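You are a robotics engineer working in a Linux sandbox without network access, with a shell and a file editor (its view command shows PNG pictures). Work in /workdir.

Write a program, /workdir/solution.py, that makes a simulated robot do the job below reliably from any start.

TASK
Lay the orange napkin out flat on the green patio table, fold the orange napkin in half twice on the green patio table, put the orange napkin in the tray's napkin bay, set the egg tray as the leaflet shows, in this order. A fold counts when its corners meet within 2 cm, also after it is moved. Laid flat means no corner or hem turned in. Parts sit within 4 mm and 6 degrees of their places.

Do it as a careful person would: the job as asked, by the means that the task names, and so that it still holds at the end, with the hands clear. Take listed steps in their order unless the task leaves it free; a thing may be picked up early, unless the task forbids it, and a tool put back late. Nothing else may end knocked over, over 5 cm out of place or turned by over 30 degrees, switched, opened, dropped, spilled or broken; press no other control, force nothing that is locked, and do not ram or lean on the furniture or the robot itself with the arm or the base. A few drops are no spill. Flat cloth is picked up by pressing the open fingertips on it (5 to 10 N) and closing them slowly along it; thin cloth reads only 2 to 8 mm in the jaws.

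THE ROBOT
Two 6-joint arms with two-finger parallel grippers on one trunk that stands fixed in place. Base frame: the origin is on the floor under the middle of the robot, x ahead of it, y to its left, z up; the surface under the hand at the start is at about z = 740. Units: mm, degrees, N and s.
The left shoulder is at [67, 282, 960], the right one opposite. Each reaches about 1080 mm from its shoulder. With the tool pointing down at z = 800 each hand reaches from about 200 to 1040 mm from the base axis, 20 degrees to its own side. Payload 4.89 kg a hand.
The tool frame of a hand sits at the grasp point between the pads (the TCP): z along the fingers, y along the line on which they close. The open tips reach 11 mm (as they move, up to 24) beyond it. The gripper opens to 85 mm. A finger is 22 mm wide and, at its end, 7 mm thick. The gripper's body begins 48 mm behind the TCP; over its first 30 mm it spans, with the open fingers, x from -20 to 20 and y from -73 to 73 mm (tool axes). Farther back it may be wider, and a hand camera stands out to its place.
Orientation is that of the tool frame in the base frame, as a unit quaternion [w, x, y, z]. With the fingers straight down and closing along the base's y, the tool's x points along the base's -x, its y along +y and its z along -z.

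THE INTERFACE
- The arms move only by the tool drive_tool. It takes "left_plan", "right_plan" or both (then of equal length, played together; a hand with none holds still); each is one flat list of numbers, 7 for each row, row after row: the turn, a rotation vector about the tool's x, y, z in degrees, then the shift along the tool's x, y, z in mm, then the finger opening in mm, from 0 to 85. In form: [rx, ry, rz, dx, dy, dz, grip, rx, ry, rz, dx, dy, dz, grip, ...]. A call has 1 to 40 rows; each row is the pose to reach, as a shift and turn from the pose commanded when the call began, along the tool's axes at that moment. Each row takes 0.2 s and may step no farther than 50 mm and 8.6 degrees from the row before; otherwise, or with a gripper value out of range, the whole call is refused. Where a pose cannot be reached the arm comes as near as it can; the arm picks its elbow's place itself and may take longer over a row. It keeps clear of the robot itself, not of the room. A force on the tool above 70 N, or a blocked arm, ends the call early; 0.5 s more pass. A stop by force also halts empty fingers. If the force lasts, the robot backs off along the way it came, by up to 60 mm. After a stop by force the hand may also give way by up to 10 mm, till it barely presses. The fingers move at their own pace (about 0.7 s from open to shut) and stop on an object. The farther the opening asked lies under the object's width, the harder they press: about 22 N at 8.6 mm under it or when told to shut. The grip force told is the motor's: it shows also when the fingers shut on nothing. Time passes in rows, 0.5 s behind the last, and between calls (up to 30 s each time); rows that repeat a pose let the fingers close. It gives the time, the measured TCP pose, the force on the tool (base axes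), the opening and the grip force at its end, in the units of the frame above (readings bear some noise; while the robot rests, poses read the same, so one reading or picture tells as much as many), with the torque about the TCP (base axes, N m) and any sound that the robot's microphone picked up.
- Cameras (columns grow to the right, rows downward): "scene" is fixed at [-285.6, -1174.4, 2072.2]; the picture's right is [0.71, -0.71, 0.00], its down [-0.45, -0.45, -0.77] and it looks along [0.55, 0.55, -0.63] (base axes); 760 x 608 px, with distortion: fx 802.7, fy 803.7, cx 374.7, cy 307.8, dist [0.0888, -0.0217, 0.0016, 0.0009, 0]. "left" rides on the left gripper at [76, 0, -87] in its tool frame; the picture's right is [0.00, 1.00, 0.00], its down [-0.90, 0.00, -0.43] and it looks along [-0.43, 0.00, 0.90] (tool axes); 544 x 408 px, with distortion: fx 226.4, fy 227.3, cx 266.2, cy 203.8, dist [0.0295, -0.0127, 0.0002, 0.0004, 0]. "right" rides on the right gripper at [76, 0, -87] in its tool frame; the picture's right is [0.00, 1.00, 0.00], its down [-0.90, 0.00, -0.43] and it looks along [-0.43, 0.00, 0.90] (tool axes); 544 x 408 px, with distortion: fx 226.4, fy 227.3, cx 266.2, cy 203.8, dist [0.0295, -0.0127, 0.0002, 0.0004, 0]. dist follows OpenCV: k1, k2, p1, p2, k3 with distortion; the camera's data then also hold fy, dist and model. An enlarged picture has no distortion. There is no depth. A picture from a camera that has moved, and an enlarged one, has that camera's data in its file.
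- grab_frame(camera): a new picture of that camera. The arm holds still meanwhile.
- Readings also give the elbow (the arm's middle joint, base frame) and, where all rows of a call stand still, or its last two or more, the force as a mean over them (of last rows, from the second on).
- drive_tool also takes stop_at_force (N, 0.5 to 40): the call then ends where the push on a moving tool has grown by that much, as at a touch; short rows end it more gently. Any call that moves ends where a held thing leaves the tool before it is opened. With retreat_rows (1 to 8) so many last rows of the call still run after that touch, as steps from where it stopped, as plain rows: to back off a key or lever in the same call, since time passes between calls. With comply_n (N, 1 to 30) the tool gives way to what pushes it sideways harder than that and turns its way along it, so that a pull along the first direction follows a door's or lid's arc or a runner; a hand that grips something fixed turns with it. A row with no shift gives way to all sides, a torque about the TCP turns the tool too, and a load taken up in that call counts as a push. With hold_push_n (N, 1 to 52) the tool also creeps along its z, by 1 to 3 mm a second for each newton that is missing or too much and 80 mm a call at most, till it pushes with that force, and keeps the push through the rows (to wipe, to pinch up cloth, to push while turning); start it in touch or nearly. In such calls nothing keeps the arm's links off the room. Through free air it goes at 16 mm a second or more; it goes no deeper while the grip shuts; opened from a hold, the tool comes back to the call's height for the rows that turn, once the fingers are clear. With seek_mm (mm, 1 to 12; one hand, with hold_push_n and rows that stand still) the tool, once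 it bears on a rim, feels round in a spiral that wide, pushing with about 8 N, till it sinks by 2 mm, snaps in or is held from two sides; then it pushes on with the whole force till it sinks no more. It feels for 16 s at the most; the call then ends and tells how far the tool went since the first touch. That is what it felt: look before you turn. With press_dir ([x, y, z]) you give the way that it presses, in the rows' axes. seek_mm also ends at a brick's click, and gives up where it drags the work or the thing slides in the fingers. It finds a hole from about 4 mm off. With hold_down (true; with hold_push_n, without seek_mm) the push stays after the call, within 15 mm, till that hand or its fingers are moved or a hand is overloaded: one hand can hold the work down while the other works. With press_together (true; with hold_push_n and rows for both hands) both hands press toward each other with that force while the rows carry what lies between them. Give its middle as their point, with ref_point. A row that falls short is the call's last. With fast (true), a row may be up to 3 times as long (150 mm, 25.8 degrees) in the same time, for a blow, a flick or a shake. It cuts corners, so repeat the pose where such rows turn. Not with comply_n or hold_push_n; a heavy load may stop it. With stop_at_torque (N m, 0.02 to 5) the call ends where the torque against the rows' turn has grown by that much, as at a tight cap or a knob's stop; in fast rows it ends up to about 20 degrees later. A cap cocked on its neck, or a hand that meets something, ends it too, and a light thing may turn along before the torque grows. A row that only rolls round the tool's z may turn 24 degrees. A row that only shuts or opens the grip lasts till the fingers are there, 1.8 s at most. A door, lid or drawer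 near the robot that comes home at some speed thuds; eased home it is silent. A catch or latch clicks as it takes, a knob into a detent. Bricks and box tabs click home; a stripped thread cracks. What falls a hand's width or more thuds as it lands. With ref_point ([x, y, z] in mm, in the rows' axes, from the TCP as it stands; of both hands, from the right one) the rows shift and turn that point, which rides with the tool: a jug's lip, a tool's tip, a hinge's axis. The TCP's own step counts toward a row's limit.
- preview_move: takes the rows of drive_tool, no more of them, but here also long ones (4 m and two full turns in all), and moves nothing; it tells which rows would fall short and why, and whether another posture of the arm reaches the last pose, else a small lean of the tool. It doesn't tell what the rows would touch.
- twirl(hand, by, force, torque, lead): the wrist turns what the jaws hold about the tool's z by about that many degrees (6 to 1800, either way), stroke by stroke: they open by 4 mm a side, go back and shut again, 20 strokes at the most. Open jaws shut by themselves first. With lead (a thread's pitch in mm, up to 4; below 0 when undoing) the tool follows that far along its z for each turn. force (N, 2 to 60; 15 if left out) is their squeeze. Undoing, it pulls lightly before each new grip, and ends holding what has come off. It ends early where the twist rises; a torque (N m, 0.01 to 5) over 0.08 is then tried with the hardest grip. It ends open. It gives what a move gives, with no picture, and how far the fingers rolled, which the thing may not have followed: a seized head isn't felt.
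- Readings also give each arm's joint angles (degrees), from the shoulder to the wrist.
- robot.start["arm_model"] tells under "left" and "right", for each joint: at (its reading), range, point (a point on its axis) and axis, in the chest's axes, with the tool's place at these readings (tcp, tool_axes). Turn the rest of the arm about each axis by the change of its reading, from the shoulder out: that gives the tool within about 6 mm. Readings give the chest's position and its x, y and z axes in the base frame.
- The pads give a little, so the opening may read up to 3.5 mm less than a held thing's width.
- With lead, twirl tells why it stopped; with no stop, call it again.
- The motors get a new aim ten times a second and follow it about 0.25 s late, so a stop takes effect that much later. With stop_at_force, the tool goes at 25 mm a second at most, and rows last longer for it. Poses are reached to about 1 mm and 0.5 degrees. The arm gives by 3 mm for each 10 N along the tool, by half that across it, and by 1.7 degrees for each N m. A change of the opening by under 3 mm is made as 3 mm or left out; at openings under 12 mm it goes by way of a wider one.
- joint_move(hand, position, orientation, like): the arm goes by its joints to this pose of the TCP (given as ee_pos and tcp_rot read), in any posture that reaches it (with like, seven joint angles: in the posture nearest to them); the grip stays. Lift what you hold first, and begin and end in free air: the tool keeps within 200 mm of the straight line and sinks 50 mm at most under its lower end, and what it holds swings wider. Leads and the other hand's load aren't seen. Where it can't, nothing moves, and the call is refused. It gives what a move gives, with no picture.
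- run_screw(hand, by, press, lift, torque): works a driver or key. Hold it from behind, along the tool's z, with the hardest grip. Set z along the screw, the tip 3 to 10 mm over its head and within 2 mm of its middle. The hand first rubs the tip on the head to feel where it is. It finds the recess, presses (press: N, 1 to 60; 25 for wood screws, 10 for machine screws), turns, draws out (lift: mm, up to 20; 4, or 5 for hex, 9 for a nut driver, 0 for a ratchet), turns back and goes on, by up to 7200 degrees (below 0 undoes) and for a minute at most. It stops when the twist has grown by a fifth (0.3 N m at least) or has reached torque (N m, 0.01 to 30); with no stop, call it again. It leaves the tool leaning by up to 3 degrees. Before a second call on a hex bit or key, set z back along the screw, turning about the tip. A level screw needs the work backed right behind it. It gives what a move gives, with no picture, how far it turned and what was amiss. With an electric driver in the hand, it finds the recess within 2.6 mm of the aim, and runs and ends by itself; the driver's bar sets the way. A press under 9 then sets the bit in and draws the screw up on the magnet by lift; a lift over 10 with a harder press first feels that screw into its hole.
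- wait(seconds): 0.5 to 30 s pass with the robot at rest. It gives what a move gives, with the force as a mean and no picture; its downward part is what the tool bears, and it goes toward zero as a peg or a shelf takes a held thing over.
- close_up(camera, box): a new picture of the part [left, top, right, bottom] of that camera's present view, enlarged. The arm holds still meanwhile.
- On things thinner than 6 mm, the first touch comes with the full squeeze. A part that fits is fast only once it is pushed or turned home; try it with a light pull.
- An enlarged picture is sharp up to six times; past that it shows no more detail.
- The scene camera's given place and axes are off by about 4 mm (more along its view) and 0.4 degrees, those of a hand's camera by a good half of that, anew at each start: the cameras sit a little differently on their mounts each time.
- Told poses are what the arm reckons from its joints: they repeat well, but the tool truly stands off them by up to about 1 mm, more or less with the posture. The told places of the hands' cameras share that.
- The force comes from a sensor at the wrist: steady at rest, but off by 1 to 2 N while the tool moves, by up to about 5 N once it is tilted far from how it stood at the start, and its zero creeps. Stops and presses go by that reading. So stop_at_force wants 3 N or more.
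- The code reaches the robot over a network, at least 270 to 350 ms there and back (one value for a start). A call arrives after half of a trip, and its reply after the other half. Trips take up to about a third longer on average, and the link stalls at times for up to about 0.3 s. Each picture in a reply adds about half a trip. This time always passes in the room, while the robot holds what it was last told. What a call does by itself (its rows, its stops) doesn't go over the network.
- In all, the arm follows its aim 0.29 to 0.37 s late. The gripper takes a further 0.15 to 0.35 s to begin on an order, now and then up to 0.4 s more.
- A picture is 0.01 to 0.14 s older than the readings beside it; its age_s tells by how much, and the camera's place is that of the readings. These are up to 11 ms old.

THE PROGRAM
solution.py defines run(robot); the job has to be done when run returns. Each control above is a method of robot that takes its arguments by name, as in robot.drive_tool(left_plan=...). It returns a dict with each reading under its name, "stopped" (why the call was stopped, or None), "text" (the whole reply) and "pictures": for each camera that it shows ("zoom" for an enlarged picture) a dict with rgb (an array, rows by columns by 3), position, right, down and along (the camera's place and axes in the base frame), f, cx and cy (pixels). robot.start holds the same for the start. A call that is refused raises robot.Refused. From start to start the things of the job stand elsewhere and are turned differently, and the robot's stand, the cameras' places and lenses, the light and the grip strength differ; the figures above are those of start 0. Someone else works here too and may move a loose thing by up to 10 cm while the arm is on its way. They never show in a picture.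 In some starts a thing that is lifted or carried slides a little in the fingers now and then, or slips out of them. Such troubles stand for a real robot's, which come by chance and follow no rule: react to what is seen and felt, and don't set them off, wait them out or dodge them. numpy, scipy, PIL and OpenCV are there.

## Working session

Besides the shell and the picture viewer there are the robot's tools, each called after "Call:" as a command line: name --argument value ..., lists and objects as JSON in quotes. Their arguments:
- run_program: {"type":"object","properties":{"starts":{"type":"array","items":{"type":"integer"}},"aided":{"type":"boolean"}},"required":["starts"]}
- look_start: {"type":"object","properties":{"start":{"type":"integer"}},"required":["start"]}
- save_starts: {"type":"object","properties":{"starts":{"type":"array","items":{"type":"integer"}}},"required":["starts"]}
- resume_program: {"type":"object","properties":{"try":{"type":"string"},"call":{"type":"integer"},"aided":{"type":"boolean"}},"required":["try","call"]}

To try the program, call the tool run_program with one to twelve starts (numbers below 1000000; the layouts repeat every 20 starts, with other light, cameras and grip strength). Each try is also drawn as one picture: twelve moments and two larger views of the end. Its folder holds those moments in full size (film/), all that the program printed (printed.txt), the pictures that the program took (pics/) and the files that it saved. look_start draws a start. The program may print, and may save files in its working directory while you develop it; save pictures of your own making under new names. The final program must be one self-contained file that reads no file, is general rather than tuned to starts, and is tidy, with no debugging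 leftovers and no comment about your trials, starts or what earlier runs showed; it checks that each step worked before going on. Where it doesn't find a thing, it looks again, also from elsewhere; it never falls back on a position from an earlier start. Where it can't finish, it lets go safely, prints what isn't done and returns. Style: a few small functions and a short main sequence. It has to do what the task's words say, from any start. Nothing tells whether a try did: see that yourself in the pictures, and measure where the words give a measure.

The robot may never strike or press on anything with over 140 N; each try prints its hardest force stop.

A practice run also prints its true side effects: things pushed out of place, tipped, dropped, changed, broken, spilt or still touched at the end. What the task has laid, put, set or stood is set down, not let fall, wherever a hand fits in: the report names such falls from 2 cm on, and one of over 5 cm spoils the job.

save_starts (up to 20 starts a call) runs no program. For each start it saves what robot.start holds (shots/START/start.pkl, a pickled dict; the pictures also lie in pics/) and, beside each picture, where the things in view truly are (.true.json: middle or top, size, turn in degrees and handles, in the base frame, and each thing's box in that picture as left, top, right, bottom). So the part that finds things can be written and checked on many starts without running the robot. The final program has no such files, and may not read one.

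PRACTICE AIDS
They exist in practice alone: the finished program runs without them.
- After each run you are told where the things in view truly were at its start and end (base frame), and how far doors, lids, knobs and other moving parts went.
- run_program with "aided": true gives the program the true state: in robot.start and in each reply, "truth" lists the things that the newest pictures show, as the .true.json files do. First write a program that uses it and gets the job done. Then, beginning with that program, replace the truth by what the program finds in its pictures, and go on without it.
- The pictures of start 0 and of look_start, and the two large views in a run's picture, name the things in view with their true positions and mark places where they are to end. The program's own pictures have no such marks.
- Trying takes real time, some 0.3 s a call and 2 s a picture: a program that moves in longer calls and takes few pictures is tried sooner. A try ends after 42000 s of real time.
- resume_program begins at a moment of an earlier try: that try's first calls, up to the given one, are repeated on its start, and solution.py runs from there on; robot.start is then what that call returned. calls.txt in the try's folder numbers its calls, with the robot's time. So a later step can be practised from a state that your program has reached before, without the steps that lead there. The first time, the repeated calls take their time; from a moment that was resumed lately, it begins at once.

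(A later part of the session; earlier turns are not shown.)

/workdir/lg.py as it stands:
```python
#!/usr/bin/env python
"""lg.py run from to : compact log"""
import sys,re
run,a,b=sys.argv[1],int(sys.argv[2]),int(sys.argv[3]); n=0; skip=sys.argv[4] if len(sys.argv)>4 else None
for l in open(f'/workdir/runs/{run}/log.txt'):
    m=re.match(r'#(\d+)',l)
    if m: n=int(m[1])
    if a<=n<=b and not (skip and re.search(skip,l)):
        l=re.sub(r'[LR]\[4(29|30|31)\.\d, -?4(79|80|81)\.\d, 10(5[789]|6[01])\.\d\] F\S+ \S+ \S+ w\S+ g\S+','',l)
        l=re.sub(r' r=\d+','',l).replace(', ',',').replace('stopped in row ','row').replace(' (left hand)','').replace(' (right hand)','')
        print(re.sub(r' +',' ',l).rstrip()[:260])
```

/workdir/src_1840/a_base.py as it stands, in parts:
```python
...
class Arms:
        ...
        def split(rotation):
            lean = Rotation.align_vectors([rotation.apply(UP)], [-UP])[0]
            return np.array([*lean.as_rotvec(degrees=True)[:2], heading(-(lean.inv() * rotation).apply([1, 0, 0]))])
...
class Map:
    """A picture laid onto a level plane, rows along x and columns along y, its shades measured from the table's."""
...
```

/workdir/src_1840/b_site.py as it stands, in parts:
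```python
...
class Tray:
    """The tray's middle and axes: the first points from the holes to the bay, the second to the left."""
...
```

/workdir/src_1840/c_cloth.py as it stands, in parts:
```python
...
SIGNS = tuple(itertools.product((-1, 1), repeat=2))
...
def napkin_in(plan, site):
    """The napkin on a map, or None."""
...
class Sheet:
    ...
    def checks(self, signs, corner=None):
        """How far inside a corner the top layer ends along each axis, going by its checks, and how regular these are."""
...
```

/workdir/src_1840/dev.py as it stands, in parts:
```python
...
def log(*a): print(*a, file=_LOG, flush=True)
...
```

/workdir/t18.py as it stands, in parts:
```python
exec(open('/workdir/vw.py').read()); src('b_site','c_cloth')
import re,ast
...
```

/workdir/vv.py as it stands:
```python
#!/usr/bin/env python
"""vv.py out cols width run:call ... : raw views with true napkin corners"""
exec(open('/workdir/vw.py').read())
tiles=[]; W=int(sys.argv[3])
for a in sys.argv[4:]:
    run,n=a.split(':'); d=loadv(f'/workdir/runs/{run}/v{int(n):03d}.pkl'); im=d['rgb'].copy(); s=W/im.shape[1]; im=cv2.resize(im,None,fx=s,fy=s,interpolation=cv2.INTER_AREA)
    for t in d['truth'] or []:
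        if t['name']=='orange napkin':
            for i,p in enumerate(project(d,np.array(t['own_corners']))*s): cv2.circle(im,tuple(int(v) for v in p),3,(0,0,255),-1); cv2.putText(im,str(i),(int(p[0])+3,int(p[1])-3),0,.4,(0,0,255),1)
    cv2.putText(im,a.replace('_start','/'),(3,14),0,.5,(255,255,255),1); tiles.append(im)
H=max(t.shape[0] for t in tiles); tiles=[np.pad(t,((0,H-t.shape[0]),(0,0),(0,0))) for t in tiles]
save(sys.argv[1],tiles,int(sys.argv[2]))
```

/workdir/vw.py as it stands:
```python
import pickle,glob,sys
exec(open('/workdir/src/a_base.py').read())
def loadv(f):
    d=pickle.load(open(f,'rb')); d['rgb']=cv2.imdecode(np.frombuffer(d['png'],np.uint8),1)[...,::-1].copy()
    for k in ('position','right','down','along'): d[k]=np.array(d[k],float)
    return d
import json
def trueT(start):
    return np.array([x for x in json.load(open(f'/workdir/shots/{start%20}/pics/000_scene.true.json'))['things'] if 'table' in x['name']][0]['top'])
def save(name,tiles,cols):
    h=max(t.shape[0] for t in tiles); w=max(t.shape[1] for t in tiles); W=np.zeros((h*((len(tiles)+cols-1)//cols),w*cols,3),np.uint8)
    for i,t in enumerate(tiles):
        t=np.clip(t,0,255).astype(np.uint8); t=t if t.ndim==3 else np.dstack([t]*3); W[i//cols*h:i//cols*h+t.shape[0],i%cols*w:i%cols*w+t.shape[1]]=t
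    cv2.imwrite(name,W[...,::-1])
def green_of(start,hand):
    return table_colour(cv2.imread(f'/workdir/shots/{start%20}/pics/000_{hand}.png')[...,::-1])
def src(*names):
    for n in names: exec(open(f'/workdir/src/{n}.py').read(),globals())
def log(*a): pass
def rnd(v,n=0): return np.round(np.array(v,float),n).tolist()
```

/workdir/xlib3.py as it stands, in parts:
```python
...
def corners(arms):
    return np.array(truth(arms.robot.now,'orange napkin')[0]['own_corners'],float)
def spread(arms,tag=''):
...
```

Call:
resume_program --try "039_start82" --call 133 --aided true

```text
start 82: the program ran to its end; ended at 551 s after 76 calls; force stops 0; side effects: none; picture: runs/042_start82/film.png
truly, at the start (base frame, mm): orange napkin middle [588.0, 135.0, 758.0], its own corners [[568.0, 170.0, 741.0], [500.0, 118.0, 741.0], [657.0, 55.0, 741.0], [707.0, 146.0, 752.0]], 24% lying open; green patio table top [680.0, 120.0, 740.0], turned -90.0 degrees; tray's napkin bay top [599.0, 458.0, 746.0], turned -90.0 degrees; egg cup middle [692.0, -62.0, 762.0], turned 0.0 degrees; boiled egg middle [460.0, -30.0, 768.0], turned -3.0 degrees; egg cup middle [523.0, -249.0, 762.0], turned -174.0 degrees; boiled egg middle [536.0, -40.0, 768.0], turned -69.0 degrees; pepper pot middle [507.0, -184.0, 767.0], turned -33.0 degrees; honey pot middle [609.0, -350.0, 762.0], turned -89.0 degrees; honey pot lid middle [378.0, 26.0, 756.0], turned -165.0 degrees; leaflet middle [886.0, -191.0, 873.0], turned -94.0 degrees; egg tray middle [538.0, 458.0, 753.0], turned -90.0 degrees; roof board middle [685.0, -660.0, 790.0], turned -90.0 degrees; roof board middle [635.0, -660.0, 790.0], turned -90.0 degrees
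truly, at the end (base frame, mm): orange napkin middle [601.0, 456.0, 753.0], its own corners [[524.0, 392.0, 748.0], [527.0, 390.0, 747.0], [543.0, 377.0, 749.0], [522.0, 406.0, 748.0]], 24% lying open; green patio table top [680.0, 120.0, 740.0], turned -90.0 degrees; tray's napkin bay top [599.0, 458.0, 746.0], turned -90.0 degrees; egg cup middle [718.0, -312.0, 762.0], turned -45.0 degrees; boiled egg middle [437.0, -270.0, 768.0], turned -3.0 degrees; egg cup middle [523.0, -249.0, 762.0], turned -174.0 degrees; boiled egg middle [522.0, -336.0, 760.0], turned 19.0 degrees; salt pot middle [367.0, -216.0, 767.0], turned -104.0 degrees; pepper pot middle [507.0, -184.0, 767.0], turned -33.0 degrees; honey pot middle [609.0, -350.0, 762.0], turned -89.0 degrees; honey pot lid middle [394.0, -353.0, 756.0], turned -165.0 degrees; divider board middle [485.0, -613.0, 776.0], turned -90.0 degrees; egg tray middle [538.0, 458.0, 753.0], turned -90.0 degrees; grooved shelf board middle [535.0, -660.0, 776.0], turned -90.0 degrees; cane plate middle [398.0, -660.0, 757.0], turned -90.0 degrees; divider board middle [485.0, -707.0, 776.0], turned -90.0 degrees
flat 320.0 [[365,-26,745],[367,289,741],[678,288,750],[676,-23,747]] xy 443 3d 443 top 752.0
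 before [[308,-87,729],[308,228,727],[612,232,750],[616,-79,747]] xy 441 3d 441 top 752.0
 gripped [(1.6, 0), (1.6, 0)] [[309,-80,761],[308,214,763],[602,236,751],[613,-77,747]] xy 431 3d 431 top 763.0
False
fold1 [[616,-84,746],[624,221,741],[608,235,743],[617,-76,746]] xy 319 3d 319 top 753.0
 before [[305,-8,744],[614,-8,741],[627,8,742],[314,-8,746]] xy 322 3d 322 top 753.0
 gripped [(2.1, 0), (1.6, 0)] [[316,-7,759],[613,-6,741],[626,10,742],[325,-8,752]] xy 310 3d 311 top 760.0
False
fold2 [[609,-11,742],[612,-7,741],[625,9,742],[595,-10,741]] xy 36 3d 36 top 758.0
 before [[292,81,742],[293,76,737],[296,55,740],[302,91,741]] xy 36 3d 37 top 757.0
 gripped [(2.9, 0)] [[305,83,770],[306,77,768],[310,55,762],[307,91,768]] xy 36 3d 37 top 770.0
False True
BAY [[524,392,748],[527,390,747],[543,377,749],[522,406,748]] xy 36 3d 36 top 770.0
```

```bash
cd /workdir; ./lg.py 042_start82 13 76 'release|bring|touch_down' | cut -c1-260; rm -f v/a.png;  ./vv.py v/a.png 3 520 042_start82:20 042_start82:21 042_start82:28 042_start82:36 042_start82:41  042_start82:48
```

```text
#13 slide t=373.7 L[354.8,180.9,760.4] F[1.0,2.1,5.0] w56.4 g1.6 R[355.7,-31.3,760.4] F[1.5,1.9,5.0] w55.6 g1.1 [[308,-87,730],[308,228,728],[612,232,750],[617,-78,747]]
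#14 slide t=375.3 L[354.3,181.1,859.4] F[-1.0,-0.2,-1.0] w55.9 g0.0 R[355.0,-31.0,858.9] F[0.4,1.2,0.6] w55.1 g0.1 [[308,-87,729],[308,228,727],[612,232,750],[616,-79,747]]
#16 see_napkin close_up [[308,-87,729],[308,228,727],[612,232,750],[616,-79,747]] 0.97 752.0
 sheet [307,321] area 0.965 gap 7 blunt [5,4,3,1] turn 0 [[309,-86],[313,235],[616,-83],[613,236]]
 fold left [304,212] [619,213] 15
 fold right [304,-58] [619,-56] 15
#17 take_overhang t=384.3 L[341.1,210.6,743.6] F[0.5,-0.2,-1.5] w83.2 g0.0 R[340.6,-62.0,742.2] F[-1.0,0.7,0.9] w83.7 g0.1 [[308,-87,729],[308,228,727],[612,232,750],[616,-79,747]]
#18 take_overhang t=386.3 L[342.0,210.0,775.0] F[0.9,0.4,-1.7] w83.2 g0.0 R[341.8,-60.7,775.1] F[-0.3,1.1,0.9] w83.7 g0.1 [[309,-84,760],[308,222,760],[612,232,750],[616,-79,747]]
#19 take_overhang t=394.8 L[305.2,205.7,765.7] F[0.3,-0.8,-1.7] w1.6 g8.7 R[304.7,-64.4,765.8] F[-0.5,1.2,2.8] w1.6 g34.0 [[309,-80,761],[308,214,763],[602,236,751],[613,-77,747]]
#20 take_overhang close_up [[309,-80,761],[308,214,763],[602,236,751],[613,-77,747]] 0.96 763.0
#21 take_overhang close_up [[309,-80,761],[308,214,763],[602,236,751],[613,-77,747]] 0.96 763.0
#22 make t=402.7 L[617.0,207.0,774.1] F[-0.4,0.5,-1.1] w1.6 g9.0 R[618.2,-61.9,772.9] F[-1.8,-1.0,-1.5] w1.6 g33.6 [[614,-78,770],[615,216,772],[604,235,750],[616,-75,747]]
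#23 slip_off t=404.5 L[609.3,206.9,780.3] F[-0.4,1.4,-0.8] w31.7 g0.1 R[610.1,-61.6,779.7] F[-0.9,-0.8,-1.8] w31.7 g0.0 [[615,-82,757],[612,211,772],[606,235,747],[616,-75,747]]
#24 slip_off t=407.1 L[631.3,199.2,891.1] F[-0.9,0.7,-0.8] w31.7 g0.0 R[633.0,-70.9,889.0] F[-1.5,-0.8,-2.0] w31.7 g0.1 [[616,-84,746],[624,221,741],[608,235,743],[617,-76,746]]
#28 see_napkin close_up [[616,-84,746],[624,221,741],[608,235,743],[617,-76,746]] 0.51 753.0
 sheet [165,329] area 0.517 gap 14 blunt [3,2,3,14] turn -1 [[456,-88],[462,239],[616,-85],[623,238]]
 neat 1 dent 5 short [[4,1],[1,10]] sc [34,32,34,34]
#29 slide t=421.2 L[550.0,183.6,789.7] F[1.2,-0.1,0.1] w55.1 g0.0 R[542.8,-35.6,788.4] F[0.6,0.1,0.3] w55.6 g0.2 [[616,-84,746],[624,221,741],[608,235,743],[617,-76,746]]
#33 slide t=433.6 L[571.2,65.5,760.8] F[0.0,0.9,4.6] w55.1 g1.2 R[350.8,65.7,760.7] F[0.9,-0.4,4.7] w55.9 g0.7 [[303,-7,744],[611,-8,741],[624,9,743],[312,-8,747]]
#34 slide t=435.2 L[570.9,64.7,858.7] F[0.2,0.3,-0.6] w55.1 g0.0 R[350.7,64.9,859.4] F[0.1,0.6,0.1] w55.6 g0.1 [[303,-7,742],[611,-8,741],[624,8,742],[312,-8,745]]
#36 see_napkin close_up [[303,-7,742],[611,-8,741],[624,8,742],[312,-8,745]] 0.51 754.0
 sheet [327,164] area 0.512 gap 13 blunt [4,6,13,2] turn 0 [[301,-6],[294,153],[621,-7],[619,155]]
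 fold left [302,130] [617,129] 17
 fold right [296,20] [611,19] 22
#37 slide t=443.9 L[558.9,66.2,790.1] F[0.3,0.6,0.0] w56.4 g0.1 R[357.6,64.1,785.8] F[0.2,0.5,0.5] w58.0 g0.1 [[303,-7,742],[611,-8,741],[624,8,742],[312,-8,745]]
#41 slide t=451.4 L[561.9,64.6,760.6] F[-1.6,-0.3,5.4] w56.7 g1.2 R[357.4,65.2,760.8] F[-0.7,0.9,5.2] w55.1 g2.0 [[306,-7,744],[614,-8,741],[627,8,742],[315,-7,747]]
#42 slide t=452.9 L[562.3,64.9,858.6] F[0.2,0.0,0.0] w56.4 g0.0 R[358.2,65.2,859.4] F[0.4,0.2,0.2] w54.9 g0.1 [[305,-8,744],[614,-8,741],[627,8,742],[314,-8,746]]
#44 see_napkin close_up [[305,-8,744],[614,-8,741],[627,8,742],[314,-8,746]] 0.52 753.0
 sheet [327,164] area 0.513 gap 13 blunt [6,5,13,2] turn 0 [[302,-7],[297,152],[624,-7],[621,155]]
 fold left [304,131] [619,129] 14
 fold right [299,21] [614,18] 19
#45 take_overhang t=462.1 L[339.9,133.5,744.4] F[0.6,-1.1,-1.0] w83.2 g0.1 R[344.3,16.9,741.2] F[-0.7,1.1,0.3] w84.8 g0.0 [[305,-8,744],[614,-8,741],[627,8,742],[314,-8,746]]
#46 take_overhang t=464.1 L[341.7,132.6,774.7] F[1.7,-1.4,-1.0] w83.2 g0.1 R[340.8,16.7,774.7] F[-1.0,1.2,0.1] w84.8 g0.0 [[306,-7,753],[614,-8,741],[627,8,742],[318,-8,751]]
#47 take_overhang t=468.5 L[305.2,135.6,766.6] F[1.7,-1.3,1.6] w2.1 g33.7 R[305.5,12.8,766.9] F[-0.8,1.1,4.7] w1.6 g34.7 [[316,-7,759],[613,-6,741],[626,10,742],[325,-8,752]]
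#48 take_overhang close_up [[316,-7,759],[613,-6,741],[626,10,742],[325,-8,752]] 0.5 760.0
#49 take_overhang close_up [[316,-7,759],[613,-6,741],[626,10,742],[325,-8,752]] 0.5 760.0
#50 make t=476.3 L[616.8,132.8,776.4] F[0.3,-0.2,-0.5] w2.1 g33.8 R[604.9,10.1,773.8] F[-1.5,-0.6,-1.5] w1.6 g33.6 [[600,-9,760],[612,-7,741],[625,9,743],[593,-9,750]]
#51 slip_off t=478.1 L[609.0,133.4,783.2] F[0.1,0.7,0.4] w32.0 g0.0 R[597.5,9.6,779.7] F[-1.4,-0.1,-2.5] w31.7 g0.2 [[604,-9,757],[612,-7,741],[625,9,743],[595,-7,751]]
#52 slip_off t=480.7 L[631.6,138.6,893.0] F[0.8,0.2,-0.3] w32.0 g0.0 R[619.7,-1.6,889.7] F[-1.5,-0.8,-1.8] w31.7 g0.1 [[609,-11,742],[612,-7,741],[625,9,742],[595,-10,741]]
#56 see_napkin close_up [[609,-11,742],[612,-7,741],[625,9,742],[595,-10,741]] 0.26 758.0
 sheet [168,170] area 0.265 gap 15 blunt [5,3,15,2] turn -2 [[455,-4],[459,163],[622,-12],[620,155]]
 neat 2 dent 5 short [[-10,-6]] sc [33,33,31,33]
#57 slide t=493.7 L[540.3,75.7,789.6] F[0.7,-0.8,-0.6] w56.4 g0.0 [[609,-11,742],[612,-7,741],[625,9,742],[595,-10,741]]
#59 slide t=505.5 L[400.1,74.1,761.4] F[2.4,0.5,5.1] w56.7 g1.4 [[293,81,742],[294,75,737],[296,55,740],[302,91,741]]
#60 slide t=507.0 L[399.7,75.0,860.2] F[-0.2,-0.1,-0.3] w56.4 g0.1 [[292,81,742],[293,76,737],[296,55,740],[302,91,741]]
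#62 see_napkin close_up [[292,81,742],[293,76,737],[296,55,740],[302,91,741]] 0.27 757.0
 sheet [167,171] area 0.266 gap 20 blunt [20,6,3,4] turn -44 [[275,74],[392,194],[399,-38],[514,79]]
#63 take_overhang t=515.2 L[329.8,76.6,742.9] F[1.1,-0.9,-0.5] w85.3 g0.0 [[292,81,742],[293,76,737],[296,55,740],[302,91,741]]
#64 take_overhang t=517.4 L[342.5,75.5,775.7] F[0.5,-1.1,-0.8] w85.3 g0.1 [[300,82,766],[301,76,763],[303,54,757],[304,91,757]]
#65 take_overhang t=522.0 L[306.4,74.3,767.4] F[2.1,-0.5,1.7] w2.9 g34.2 [[305,83,770],[306,77,768],[310,55,762],[307,91,768]]
#66 take_overhang close_up [[305,83,770],[306,77,768],[310,55,762],[307,91,768]] 0.25 770.0
#67 carry_to_bay t=530.3 L[639.0,496.4,1008.8] F[-0.7,-0.7,-1.7] w2.9 g33.6 [[632,501,1012],[637,498,1009],[655,485,1003],[627,509,1009]]
#68 carry_to_bay t=535.3 L[539.7,397.9,782.9] F[0.5,-0.1,-0.9] w2.9 g33.5 [[533,403,786],[538,399,783],[556,386,778],[528,411,783]]
#69 slip_off t=537.0 L[545.3,404.4,788.5] F[-0.5,-0.9,-1.5] w31.7 g0.0 [[530,401,784],[535,397,781],[550,383,772],[524,408,777]]
#70 slip_off t=539.6 L[531.8,389.6,901.6] F[-0.5,-0.8,-1.2] w31.7 g0.0 [[524,392,748],[527,390,747],[543,377,749],[522,406,748]]
#74 see_bay close_up [[524,392,748],[527,390,747],[543,377,749],[522,406,748]] 0.24 770.0
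 sheet [167,161] area 0.232 gap 26 blunt [21,3,16,6] turn -3 [[513,381],[524,535],[668,372],[687,532]]
 neat 3 dent 14 short [[2,27]] sc [31,32,33,33]
#75 run t=550.5 [[524,392,748],[527,390,747],[543,377,749],[522,406,748]]
#76 scene close_up [[524,392,748],[527,390,747],[543,377,749],[522,406,748]] 0.24 770.0Traceback (most recent call last):
  File "/workdir/./vv.py", line 6, in <module>
    run,n=a.split(':'); d=loadv(f'/workdir/runs/{run}/v{int(n):03d}.pkl'); im=d['rgb'].copy(); s=W/im.shape[1]; im=cv2.resize(im,None,fx=s,fy=s,interpolation=cv2.INTER_AREA)
                          ~~~~~^^^^^^^^^^^^^^^^^^^^^^^^^^^^^^^^^^^^^^^^^^
  File "<string>", line 4, in loadv
FileNotFoundError: [Errno 2] No such file or directory: '/workdir/runs/042_start82/v041.pkl'
```

View /workdir/v/a.png

```text
The path /workdir/v/a.png does not exist. Please provide a valid path.
```

```bash
cd /workdir; cat > w10.py <<'E'
import sys,re,json,glob,numpy as np
# per fold and hand: vision error of far, pull-in, landing error (signed)
def C(l):
    m=re.search(r'\[\[-?\d+, -?\d+, \d+\].*?\]\]',l); return np.array(json.loads(m.group(0)),float) if m else None
for d in sorted(sum((glob.glob('runs/'+a+'_*') for a in sys.argv[1:]),[])):
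    L=open(d+'/log.txt').read().split('\n'); front=float([l for l in L if l.startswith('   front')][0].split()[-1])
    for i,l in enumerate(L):
        if not (l.startswith('   fold right') and ' take_overhang ' in L[i+1]): continue
        est=[json.loads('['+re.sub(r'\] ','],',x.split(None,2)[2])+']') for x in L[i-1:i+1]]
        c0=next(C(x) for x in L[i::-1] if x.startswith('#') and C(x) is not None)
        rest=[x for x in L[i+1:i+30] if x.startswith('#')]
        k=next((k for k,x in enumerate(rest) if ' take_overhang ' not in x),None)
        if k is None or ' make ' not in rest[k]: continue
        g=[x for x in rest[:k] if 'close_up' not in x][-1]; cg=C(g); w=re.findall(r' w([\d.]+)',g)
        ce=next((C(x) for x in rest[k:] if 'see_napkin' in x and C(x) is not None),None)
        if ce is None: continue
        o=np.argsort(c0[:,0]); near,far=o[:2],o[2:]; second=np.ptp(c0[:,1])<100
        if not second:
            near=sorted(near,key=lambda a:-c0[a,1]); far=sorted(far,key=lambda a:-c0[a,1]); out=[]
            for j in (0,1):
                n,f=near[j],far[j]; ef=np.array(est[j][1])+[0,24*(1-2*j)]
                out.append(f"near({c0[n,0]-front:3.0f},{c0[n,2]-740:3.0f}) fz{c0[f,2]-740:2.0f} est-true({ef[0]-c0[f,0]:3.0f},{ef[1]-c0[f,1]:3.0f}) b{est[j][2]} w{w[j] if len(w)>j else '?'} pull{cg[f,0]-c0[f,0]:3.0f}/{ce[f,0]-c0[f,0]:3.0f} land-est({ce[n,0]-ef[0]:3.0f},{ce[n,1]-ef[1]:3.0f},{ce[n,2]-740:2.0f}) gap{np.linalg.norm(ce[n]-ce[f]):3.0f}")
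            print(d[5:8],d[-2:],rest[0].split()[0].ljust(4),' | '.join(out))
        else:
            print(d[5:8],d[-2:],rest[0].split()[0].ljust(4),'   SECOND b',est[0][2],est[1][2],'w',*w,'near',[(int(c0[a,0]-front),int(c0[a,2]-740)) for a in near],'pull',(cg-c0)[far,0],'end-est far',(ce[far]-[*(np.array(est[1][1])-[0,24]),740]).astype(int).tolist(),'near',(ce[near]-[*(np.array(est[1][1])-[0,24]),740]).astype(int).tolist(),'gap',round(np.linalg.norm(ce[:,None]-ce,axis=2).max()))
E
python w10.py 039 040 042
```

```text
039 80 #129 near(-13,-25) fz 1 est-true(  9,  3) b22 w1.6 pull  0/  0 land-est( -1,  5, 9) gap 13 | near(-19,-20) fz11 est-true(  9, -6) b21 w7.5 pull -4/  2 land-est(  2, 10,13) gap 16
039 80 #147    SECOND b 21 19 w 2.1 2.1 near [(-21, -6), (-15, 13)] pull [-1. -1.] end-est far [[-5, 10, 1], [1, 2, 4]] near [[0, 16, 8], [4, 1, 6]] gap 16
039 82 #690 near(-19,-26) fz 5 est-true(  4,  2) b25 w2.1 pull -4/ -4 land-est( -8,  3,19) gap 18 | near(-25, -7) fz13 est-true( 10, -6) b20 w1.6 pull -1/  5 land-est( -7, 10, 7) gap  4
039 85 #136 near(-21,-12) fz 1 est-true(  3, 11) b24 w1.6 pull  0/  0 land-est( -7, -2, 6) gap 11 | near(-16,  7) fz10 est-true(  2,  3) b16 w1.6 pull  0/  3 land-est( -8, -1, 4) gap 10
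039 85 #154    SECOND b 22 18 w 2.3 2.0 near [(-19, -13), (-16, -13)] pull [ -9. -12.] end-est far [[-14, 1, 0], [-11, 9, 3]] near [[-22, -6, 20], [16, 6, 5]] gap 43
039 85 #261 near(-13,-19) fz 9 est-true(  1,  8) b24 w2.0 pull-14/-10 land-est( 12,-11,10) gap 25 | near(-15,-16) fz 1 est-true( -1, -4) b22 w1.6 pull -2/ -2 land-est( -2,  5, 8) gap  8
039 85 #361 near(-21, -2) fz 7 est-true(  7,  4) b23 w1.6 pull  0/  2 land-est(-11,-21, 8) gap 17 | near( -5,-17) fz 4 est-true(  1, -1) b23 w2.0 pull -1/ -1 land-est(-18, -7,14) gap 19
039 85 #379    SECOND b 23 19 w 2.0 2.3 near [(-24, 13), (-18, 0)] pull [-1. -1.] end-est far [[-16, 11, 4], [-1, 3, 5]] near [[6, 14, 1], [-7, -5, 1]] gap 23
039 86 #120 near(-18,-23) fz 3 est-true(  6,  2) b22 w1.6 pull  1/  1 land-est(-10,  7, 8) gap 11 | near(-21,-19) fz10 est-true(  8, -4) b23 w1.6 pull  0/  4 land-est( -1,  7, 6) gap  4
039 86 #138    SECOND b 24 23 w 7.2 2.8 near [(-19, -12), (-17, -18)] pull [-1. -2.] end-est far [[-6, -5, 3], [0, -2, 1]] near [[6, 3, 6], [2, 8, 12]] gap 18
039 87 #173 near(-19,-16) fz11 est-true(  9,  1) b20 w2.1 pull -6/ -4 land-est(-27,-17,13) gap 23 | near(-14,-21) fz 8 est-true(  5,  0) b23 w2.4 pull -6/ -4 land-est(-27, -1,24) gap 25
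039 87 #275 near(-13,-13) fz 1 est-true(  0,  4) b20 w1.8 pull  0/  2 land-est(-13, -4,18) gap 23 | near(-17,-14) fz15 est-true(  3,-14) b21 w1.8 pull -1/  2 land-est( -2,  5,15) gap  7
039 87 #293    SECOND b 24 24 w 2.1 2.4 near [(-22, 11), (-16, 10)] pull [-2. -1.] end-est far [[2, 5, 10], [-3, -5, 1]] near [[-1, 6, 11], [-9, 1, 10]] gap 15
039 90 #157 near( -9,-26) fz10 est-true(  8,  5) b23 w1.6 pull -7/ -4 land-est(-17,-13,18) gap 14 | near(-11,-23) fz 7 est-true(  5, -2) b23 w9.6 pull -7/ -5 land-est(-35, -2,12) gap 25
039 90 #318 near(-16,-21) fz 1 est-true(  4,  8) b22 w1.9 pull -4/  0 land-est(-30,-14,17) gap 32 | near(-17,-23) fz19 est-true( 10, -3) b25 w1.6 pull  0/  2 land-est(-57, -5,14) gap 50
039 90 #599 near(-19, 13) fz12 est-true(  8, -1) b20 w1.6 pull -2/  5 land-est(-12,-18, 2) gap 16 | near( -2,-15) fz14 est-true(  9, -5) b22 w1.6 pull-16/ -5 land-est(  3,  4,13) gap 18
039 90 #617    SECOND b 23 26 w 1.9 1.6 near [(-23, -11), (-17, -11)] pull [-1. -1.] end-est far [[-12, 16, 2], [-1, 6, 2]] near [[2, 28, 9], [1, 10, 8]] gap 23
039 91 #127 near(-20,-11) fz17 est-true(  8, 12) b24 w1.5 pull  0/  6 land-est(  1, -4, 8) gap  5 | near( -6,-18) fz 1 est-true(  7, -2) b20 w1.5 pull  0/  6 land-est(-16, -3,19) gap 24
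039 91 #145    SECOND b 19 17 w 3.6 2.4 near [(-27, 13), (-20, -7)] pull [-10. -12.] end-est far [[-18, 3, 1], [-17, 0, 3]] near [[9, 30, 7], [-4, -2, 15]] gap 40
039 91 #276 near(-18,-16) fz20 est-true(  9, 17) b24 w1.5 pull  0/  4 land-est(  3,-11,17) gap  8 | near( -5,-21) fz 3 est-true(  4,  0) b23 w1.5 pull -1/  2 land-est(-24, -2,16) gap 26
039 91 #294    SECOND b 18 18 w 1.5 2.0 near [(-24, 7), (-19, -15)] pull [-3. -1.] end-est far [[-10, 5, 16], [-6, 12, 15]] near [[-10, 30, 5], [-164, 122, 7]] gap 194
039 91 #421 near(-21, -3) fz 9 est-true(  5,  2) b24 w1.5 pull  0/  3 land-est(-15,-14, 2) gap 19 | near(-10,-23) fz 3 est-true( -1, -6) b24 w2.0 pull -1/  0 land-est(-22,  3,13) gap 25
039 91 #632 near(  0,-23) fz11 est-true(  9, 10) b23 w2.0 pull -2/ -1 land-est(-31, -8, 5) gap 21 | near(-13,-24) fz 8 est-true(  9,  0) b22 w8.0 pull -3/ -2 land-est(-36, -3,15) gap 27
039 91 #709 near(-19,-20) fz 6 est-true(  5,  4) b22 w2.4 pull-11/ -9 land-est(  5, -3, 3) gap 19 | near(-24, -9) fz 1 est-true(  6, -6) b22 w2.7 pull -7/ -4 land-est( -8, 10, 1) gap  2
039 91 #727    SECOND b 23 21 w 1.5 1.5 near [(-19, -5), (-16, -13)] pull [-1. -1.] end-est far [[-5, 6, 1], [-3, 27, 3]] near [[-17, 18, 16], [-131, 133, 6]] gap 179
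039 92 #125 near(-21,-14) fz12 est-true(  4,  2) b23 w1.5 pull -1/  2 land-est( -1, -4,10) gap  2 | near( -5,-18) fz10 est-true(  3, -1) b22 w1.5 pull -1/  0 land-est(-16, -2,16) gap 14
039 92 #143    SECOND b 17 17 w 2.1 2.1 near [(-22, 10), (-22, 14)] pull [-2. -2.] end-est far [[-5, 4, 7], [-4, 4, 7]] near [[6, 2, 6], [9, 30, 1]] gap 30
039 92 #259 near(-26,-12) fz 1 est-true(  4, -1) b23 w2.1 pull-10/ -9 land-est(-17,-15,39) gap 42 | near(-30,  1) fz10 est-true(  9, -7) b24 w1.5 pull -5/ -5 land-est(-27, 28,35) gap 36
039 92 #473 near( -9,-27) fz 9 est-true( 10,  6) b26 w1.5 pull -3/  1 land-est( -1, -7,14) gap 15 | near( -3,-26) fz13 est-true( 10,  0) b27 w8.4 pull -4/  1 land-est(-28, 12,16) gap 22
039 92 #491    SECOND b 18 18 w 2.1 1.5 near [(-16, -2), (-7, 17)] pull [0. 0.] end-est far [[-9, 7, 14], [-7, 15, 1]] near [[-1, 28, 7], [-3, 24, 2]] gap 24
039 92 #572 near( -5,-25) fz 4 est-true( 11,  3) b24 w2.1 pull -1/  1 land-est(-10,-14,18) gap 19 | near( -2,-21) fz12 est-true( 10,  0) b28 w2.1 pull  0/  4 land-est(-19,  3,14) gap 14
039 92 #590    SECOND b 17 23 w 2.1 2.1 near [(-19, 5), (-16, 13)] pull [-8. -4.] end-est far [[-19, 10, 16], [-5, 14, 4]] near [[-2, 14, 7], [0, 25, 1]] gap 28
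039 93 #283 near(-23, -2) fz 6 est-true(  0,  3) b22 w2.3 pull -4/ -3 land-est(  1, -7, 8) gap  7 | near(-21, -2) fz 1 est-true(  2, -5) b19 w1.6 pull  0/  0 land-est(-13,  5, 8) gap 13
039 93 #399 near(-19,  5) fz 1 est-true( -1, 11) b22 w1.6 pull  0/  1 land-est(-10, -2, 5) gap 16 | near(-13,  1) fz 1 est-true( -4, -1) b18 w1.6 pull  0/  0 land-est(-12,  3, 5) gap 17
039 93 #524 near(-16,  1) fz 1 est-true(  2,  9) b19 w1.6 pull -4/ -2 land-est( -6,-17,10) gap 14 | near(-25,  1) fz 5 est-true(  0,  0) b24 w1.6 pull  0/  1 land-est(  0, -3, 4) gap  4
039 93 #639 near(-10, 14) fz 1 est-true(  5, 13) b18 w1.6 pull  0/  2 land-est(-13, -6, 2) gap 13 | near(-16, -7) fz 1 est-true( -6,  0) b23 w1.6 pull  0/  0 land-est(-12, -1, 6) gap 19
039 95 #117 near(-16, -9) fz 3 est-true( -1, -1) b20 w1.6 pull  0/  1 land-est( -7,  4, 7) gap 11 | near(-15,-16) fz13 est-true(  4, -1) b24 w1.6 pull  0/  5 land-est( -2,  2, 8) gap  3
039 95 #135    SECOND b 30 26 w 2.4 1.9 near [(-20, -6), (-19, -8)] pull [0. 0.] end-est far [[4, -7, 2], [7, 2, 6]] near [[-6, 4, 6], [-8, 2, 6]] gap 16
039 95 #209 near(-18, -5) fz 2 est-true( -5,  7) b20 w1.6 pull  0/  0 land-est( -7,  1, 6) gap 14 | near(-18, -6) fz 3 est-true( -1,  2) b20 w1.6 pull  0/  0 land-est( -5, -2, 6) gap  8
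039 95 #227    SECOND b 25 21 w 2.4 1.9 near [(-22, -10), (-16, -19)] pull [ 0. -1.] end-est far [[-4, -8, 3], [0, 2, 4]] near [[4, 8, 3], [-1, 1, 10]] gap 18
039 95 #348 near(-17,-14) fz 1 est-true(  0,  1) b22 w1.6 pull  0/  0 land-est( -8,  5, 2) gap 10 | near( -6,-16) fz 3 est-true(  2, -5) b20 w1.6 pull  0/  1 land-est(-23, 15,24) gap 32
039 95 #366    SECOND b 27 24 w 1.9 2.9 near [(-19, -12), (-16, 18)] pull [ 0. -1.] end-est far [[-2, -7, 1], [3, 0, 3]] near [[-12, -5, 5], [-8, 25, 3]] gap 33
039 96 #123 near(-16,-19) fz 1 est-true(  2,  5) b23 w1.6 pull  0/  4 land-est(-10,  0,10) gap 16 | near(-23,-12) fz10 est-true(  3, -2) b24 w1.6 pull  0/  2 land-est( -3,  7, 7) gap  5
039 96 #306 near(-13,-23) fz21 est-true( 20,  8) b25 w2.1 pull -9/ -3 land-est(  2, -6,19) gap 26 | near( -2,-22) fz 1 est-true(  5,-10) b22 w1.6 pull -5/ -5 land-est(-11, 25,15) gap 19
039 96 #423 near(-18,-18) fz 1 est-true( -1, -3) b24 w2.1 pull  0/  2 land-est( -6, -1, 9) gap 13 | near(-20, -3) fz16 est-true(  3,-18) b23 w1.6 pull  0/  2 land-est( -7, 11,11) gap  7
039 96 #732 near(-18, -9) fz 1 est-true(  0,  0) b22 w1.6 pull  0/  4 land-est( -7, -7,16) gap 20 | near(-20,  6) fz 1 est-true( -3,-13) b21 w1.6 pull  0/  0 land-est( -5,  9, 4) gap  9
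039 96 #750    SECOND b 21 20 w 2.1 2.1 near [(-19, 1), (-14, -3)] pull [-5. -1.] end-est far [[-10, 2, 12], [-1, -2, 1]] near [[-12, 11, 23], [-19, 1, 15]] gap 28
039 99 #231 near( -7,-23) fz 5 est-true(  2,  6) b23 w1.7 pull  0/ -5 land-est(-218,-19,11) gap212 | near(-19,-13) fz12 est-true(  6,  0) b22 w2.0 pull  0/  7 land-est(-177, 35, 4) gap182
039 99 #301 near( -5,-24) fz11 est-true(  8,  4) b22 w1.7 pull  0/  3 land-est( -9, -3,12) gap  5 | near(-19,-13) fz13 est-true(  8,  0) b20 w1.7 pull -1/  7 land-est(  1,  5, 8) gap  6
039 99 #495 near(-15,-11) fz 7 est-true(  0,  3) b17 w1.7 pull  0/  1 land-est( -7, -2, 3) gap  8 | near(-14,-24) fz 1 est-true(  0, -6) b26 w1.7 pull  0/  3 land-est(  4, 13, 7) gap  9
039 99 #755 near(-20, 10) fz 1 est-true(  0,  5) b19 w1.7 pull -2/ -1 land-est( -4, -1, 1) gap  4 | near(-14,-22) fz 1 est-true(  0, -7) b23 w1.7 pull -1/  0 land-est(  0,  4, 7) gap  5
040 82 #17  near(-11,-12) fz10 est-true(  7,  5) b14 w9.6 pull -3/  3 land-est( 14,-11,12) gap 22 | near(-13,-10) fz 7 est-true(  3, -3) b15 w1.6 pull -1/  0 land-est(  4, -5,10) gap 12
040 82 #37     SECOND b 13 15 w 2.1 2.1 near [(-17, 9), (-8, 4)] pull [-3. -4.] end-est far [[-7, -2, 1], [-1, 16, 1]] near [[-3, -5, 5], [-13, 0, 5]] gap 21
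042 82 #17  near(-12,-13) fz10 est-true(  7,  5) b15 w1.6 pull-10/ -4 land-est(  5,-16, 1) gap 21 | near(-12,-11) fz 7 est-true(  3, -1) b15 w1.6 pull -3/  1 land-est( -3, -4, 6) gap  8
042 82 #45     SECOND b 14 19 w 2.1 1.6 near [(-15, 4), (-6, 6)] pull [-1. -1.] end-est far [[-2, -1, 1], [11, 15, 2]] near [[-5, -5, 2], [-19, -4, 1]] gap 36
```

```bash
cd /workdir; cat vw.py; cat dec4.py; grep -n "def see_napkin" -A14 src/c_cloth.py | head -20
```

```text
import pickle,glob,sys
exec(open('/workdir/src/a_base.py').read())
def loadv(f):
    d=pickle.load(open(f,'rb')); d['rgb']=cv2.imdecode(np.frombuffer(d['png'],np.uint8),1)[...,::-1].copy()
    for k in ('position','right','down','along'): d[k]=np.array(d[k],float)
    return d
import json
def trueT(start):
    return np.array([x for x in json.load(open(f'/workdir/shots/{start%20}/pics/000_scene.true.json'))['things'] if 'table' in x['name']][0]['top'])
def save(name,tiles,cols):
    h=max(t.shape[0] for t in tiles); w=max(t.shape[1] for t in tiles); W=np.zeros((h*((len(tiles)+cols-1)//cols),w*cols,3),np.uint8)
    for i,t in enumerate(tiles):
        t=np.clip(t,0,255).astype(np.uint8); t=t if t.ndim==3 else np.dstack([t]*3); W[i//cols*h:i//cols*h+t.shape[0],i%cols*w:i%cols*w+t.shape[1]]=t
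    cv2.imwrite(name,W[...,::-1])
def green_of(start,hand):
    return table_colour(cv2.imread(f'/workdir/shots/{start%20}/pics/000_{hand}.png')[...,::-1])
def src(*names):
    for n in names: exec(open(f'/workdir/src/{n}.py').read(),globals())
def log(*a): pass
def rnd(v,n=0): return np.round(np.array(v,float),n).tolist()
#!/usr/bin/env python
"""dec4.py [-a] RUNDIRS: the neat checks beside the true corner gaps"""
import sys,re,json,numpy as np,itertools
flat='-a' in sys.argv
for d in [a for a in sys.argv[1:] if a!='-a']:
    L=open(d+'/log.txt').read().split('\n'); print('==',d.split('/')[-1],*[l.strip() for l in L if l.startswith(('   front','UNFIN'))],L[-2].split()[0],*re.findall(r'r=\d+',L[-2]))
    c=None; extra=[]
    for l in L:
        m=re.search(r'\[\[-?\d+, -?\d+, \d+\].*?\]\]',l)
        if l.startswith('#'):
            n=l.split()[0]
            if m: c=np.array(json.loads(m.group(0)))
            if 'STOP' in l and 'touch' not in l.split('STOP')[1]: extra.append(f"{n}{l.split()[1]}:{l.split('STOP')[1][1:60]}")
            if l.split()[1]=='take_overhang' and re.search(r' w[0-9]\.',l): extra.append('w'+','.join(re.findall(r' w([\d.]+)',l)))
        if l.startswith('   fold'): extra.append('b'+l.split()[-1])
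        if l.startswith('   sheet'): sh=re.sub(r'area|gap|turn.*|,','',l[9:])
        if l.startswith('   neat'):
            k=int(l.split()[1]); D=np.linalg.norm(c[:,None]-c[None],axis=2)
            if k==0:
                if not flat: last=n; continue
                t='z'+str(c[:,2]-740)
            elif k==1:
                p=min((((0,1),(2,3)),((0,3),(1,2)),((0,2),(1,3))),key=lambda p:max(D[a] for a in p)); p=sorted(p,key=lambda a:c[a[0],1])
                t=f"flat{last} "+' '.join(f"{D[a]:.0f}{np.abs(c[a[0]]-c[a[1]])}" for a in p)
            else: t=f"**{D.max():.0f}{np.ptp(c,axis=0)}"
            print(' ',n,k,t,'|',sh,re.sub(r',| sc.*','',l[10:]),*extra); extra=[]
    if extra: print('   ',*extra)
34:def see_napkin(arms, site):
35-    """The napkin from above. The right hand looks while the left one holds the napkin."""
36-    low, high = np.array([site.front - 60, site.lane - 260]), np.array([site.front + 450, site.lane + 220])
37-    busy = arms.holds(LEFT)
38-    for hand, height, wider in ((RIGHT, 520, 0), (RIGHT, 600, 150)) if busy else ((LEFT, 520, 0), (RIGHT, 560, 150), (LEFT, 600, 300)):
39-        pose = look_pose(arms, hand, at((low + high) / 2 - [40 * busy, 70 * busy], TABLE_Z), height)
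40-        arms.move({hand: pose}) if busy else arms.bring(hand, pose)
41-        view = arms.picture(hand, box_points(low - wider, high + wider))
42-        sheet = napkin_in(Map(view, low - [35, 70 + wider], high + [70, 110 + wider]), site)
43-        if sheet:
44-            return sheet
45-    raise Unfinished("the napkin is not to be seen")
46-
47-
48-def turning(points):
```

```bash
cd /workdir; cat > t20.py <<'E'
exec(open('/workdir/vw.py').read()); src('b_site','c_cloth')
import re
class S: pass
def edge(plan,front):
    rows=np.abs(plan.xy[:,0,0]-front)<20
    share=plan.table[rows].sum(1).astype(float); lo,hi=share[:4].mean(),share[-4:].mean()
    return plan.xy[rows,0,0][-1]+.5-np.clip((share-lo)/max(hi-lo,1),0,1).sum(), hi-lo
A=[]
for d in sorted(glob.glob('runs/039_*')):
    st=int(d.split('start')[1]); T=trueT(st); site=S(); site.front=T[0]-360; site.lane=T[1]+10; site.tray=Tray(T[:2]+[-142,338],0,(0,0))
    L=open(d+'/log.txt').read(); ns=[int(x) for x in re.findall(r'#(\d+) see_napkin close_up.*\n.*\n   neat 0',L)]
    felt=float(re.search(r'   front \S+ (\S+)',L).group(1)); out=[]
    for n in ns:
        v=loadv(f'{d}/v{n:03d}.pkl')
        low,high=np.array([site.front-60,site.lane-260]),np.array([site.front+450,site.lane+220])
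        plan=Map(v,low-[35,70],high+[70,110]); e,q=edge(plan,site.front); e-=site.front
        sh=napkin_in(plan,site); c=np.array([t for t in v['truth'] if t['name']=='orange napkin'][0]['own_corners'])
        row=[]
        for s in SIGNS:
            p=sh.corners[s]-sh.checks(s)[0]*s@sh.axes; t=c[np.linalg.norm(c[:,:2]-p,axis=1).argmin()]
            if t[2]<742.5: row.append(f'{"nf"[s[0]>0]}{p[0]-t[0]:.0f}'); A.append((st,s[0],e,p[0]-t[0]))
        out.append(f'e{e:.1f}({q:.0f}) '+','.join(row))
    print(st,'felt',round(felt-site.front,1),' | '.join(out[:6]))
A=np.array(A)
for s in (-1,1):
    a=A[A[:,1]==s]; print(s,len(a),'raw',np.median(a[:,3]).round(1),a[:,3].std().round(1),'corrected',np.median(a[:,3]-a[:,2]).round(1),(a[:,3]-a[:,2]).std().round(1))
E
python t20.py
```

```text
80 felt 0.3 e-4.2(404) n1,f8
82 felt -0.2 e-3.6(617) n-7,n-4 | e-3.8(624) n-1 | e-3.5(619) n-4,f2 | e-3.4(618) n-0 | e-3.8(621) n-6,n-8 | e-4.0(514) n11,n-37
85 felt -0.1 e-2.7(606) f4 | e-2.5(610) f6 | e-2.5(610) n-6,f-3 | e-3.0(608) n-8 | e-3.5(288) n-4
86 felt -0.3 e3.1(588) n6,f9
87 felt 0.0 e0.3(609) n-3,f3,f12 | e0.3(616)  | e0.5(616) n-2,n-2,f-1
90 felt 0.9 e-1.9(608) n-5,n-3 | e-2.0(606) n-2,n0 | e-1.9(603) f7 | e-1.7(608) n-3,n-21 | e-2.2(612) n-1,n1,f40 | e-2.0(290) n-8
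91 felt 0.0 e0.2(618) n-5,f7 | e-0.1(621) n-6,f8 | e0.3(618) n-7,n-3 | e-0.0(622) n0,f25 | e-0.1(614) n-4 | e0.4(618) 
92 felt -0.2 e-1.4(599) n-9 | e-1.3(603) n-8,f7,f2 | e-1.7(281) f3 | e-1.4(604) n33 | e-1.4(604)  | e-1.2(296) n-2,n1,f3
93 felt 0.7 e-4.9(610) n-4,f9 | e-4.9(606) n-11,f0,f-2 | e-5.3(602) f2 | e-5.4(608) n-5,n-51,f4 | e-4.7(601) n-11,f-3,f-0 | e-5.3(607) f3
95 felt -0.3 e2.5(606) n-1,n-1 | e2.2(605) n-1,n-1,f2,f-2 | e2.5(604) f6,f4
96 felt 0.2 e-5.5(618) n-6,f1 | e-4.9(616) f-1 | e-5.1(615) n-4,n-1,f4 | e-5.3(620) n-1,f-3,f30 | e-6.1(300) n-9,f-3 | e-4.9(620) n-2,n-1
99 felt 0.2 e-0.7(616) n1,n2,f26 | e-0.1(613) n-2,n-3 | e-0.3(615) n1,n-0,f49,f41 | e-0.4(614) n-2,n-4 | e-0.4(613) n-2,f1 | e-0.3(612) n2,f42
-1 86 raw -3.3 14.7 corrected -1.6 14.2
1 53 raw 2.9 12.7 corrected 5.3 12.3
```

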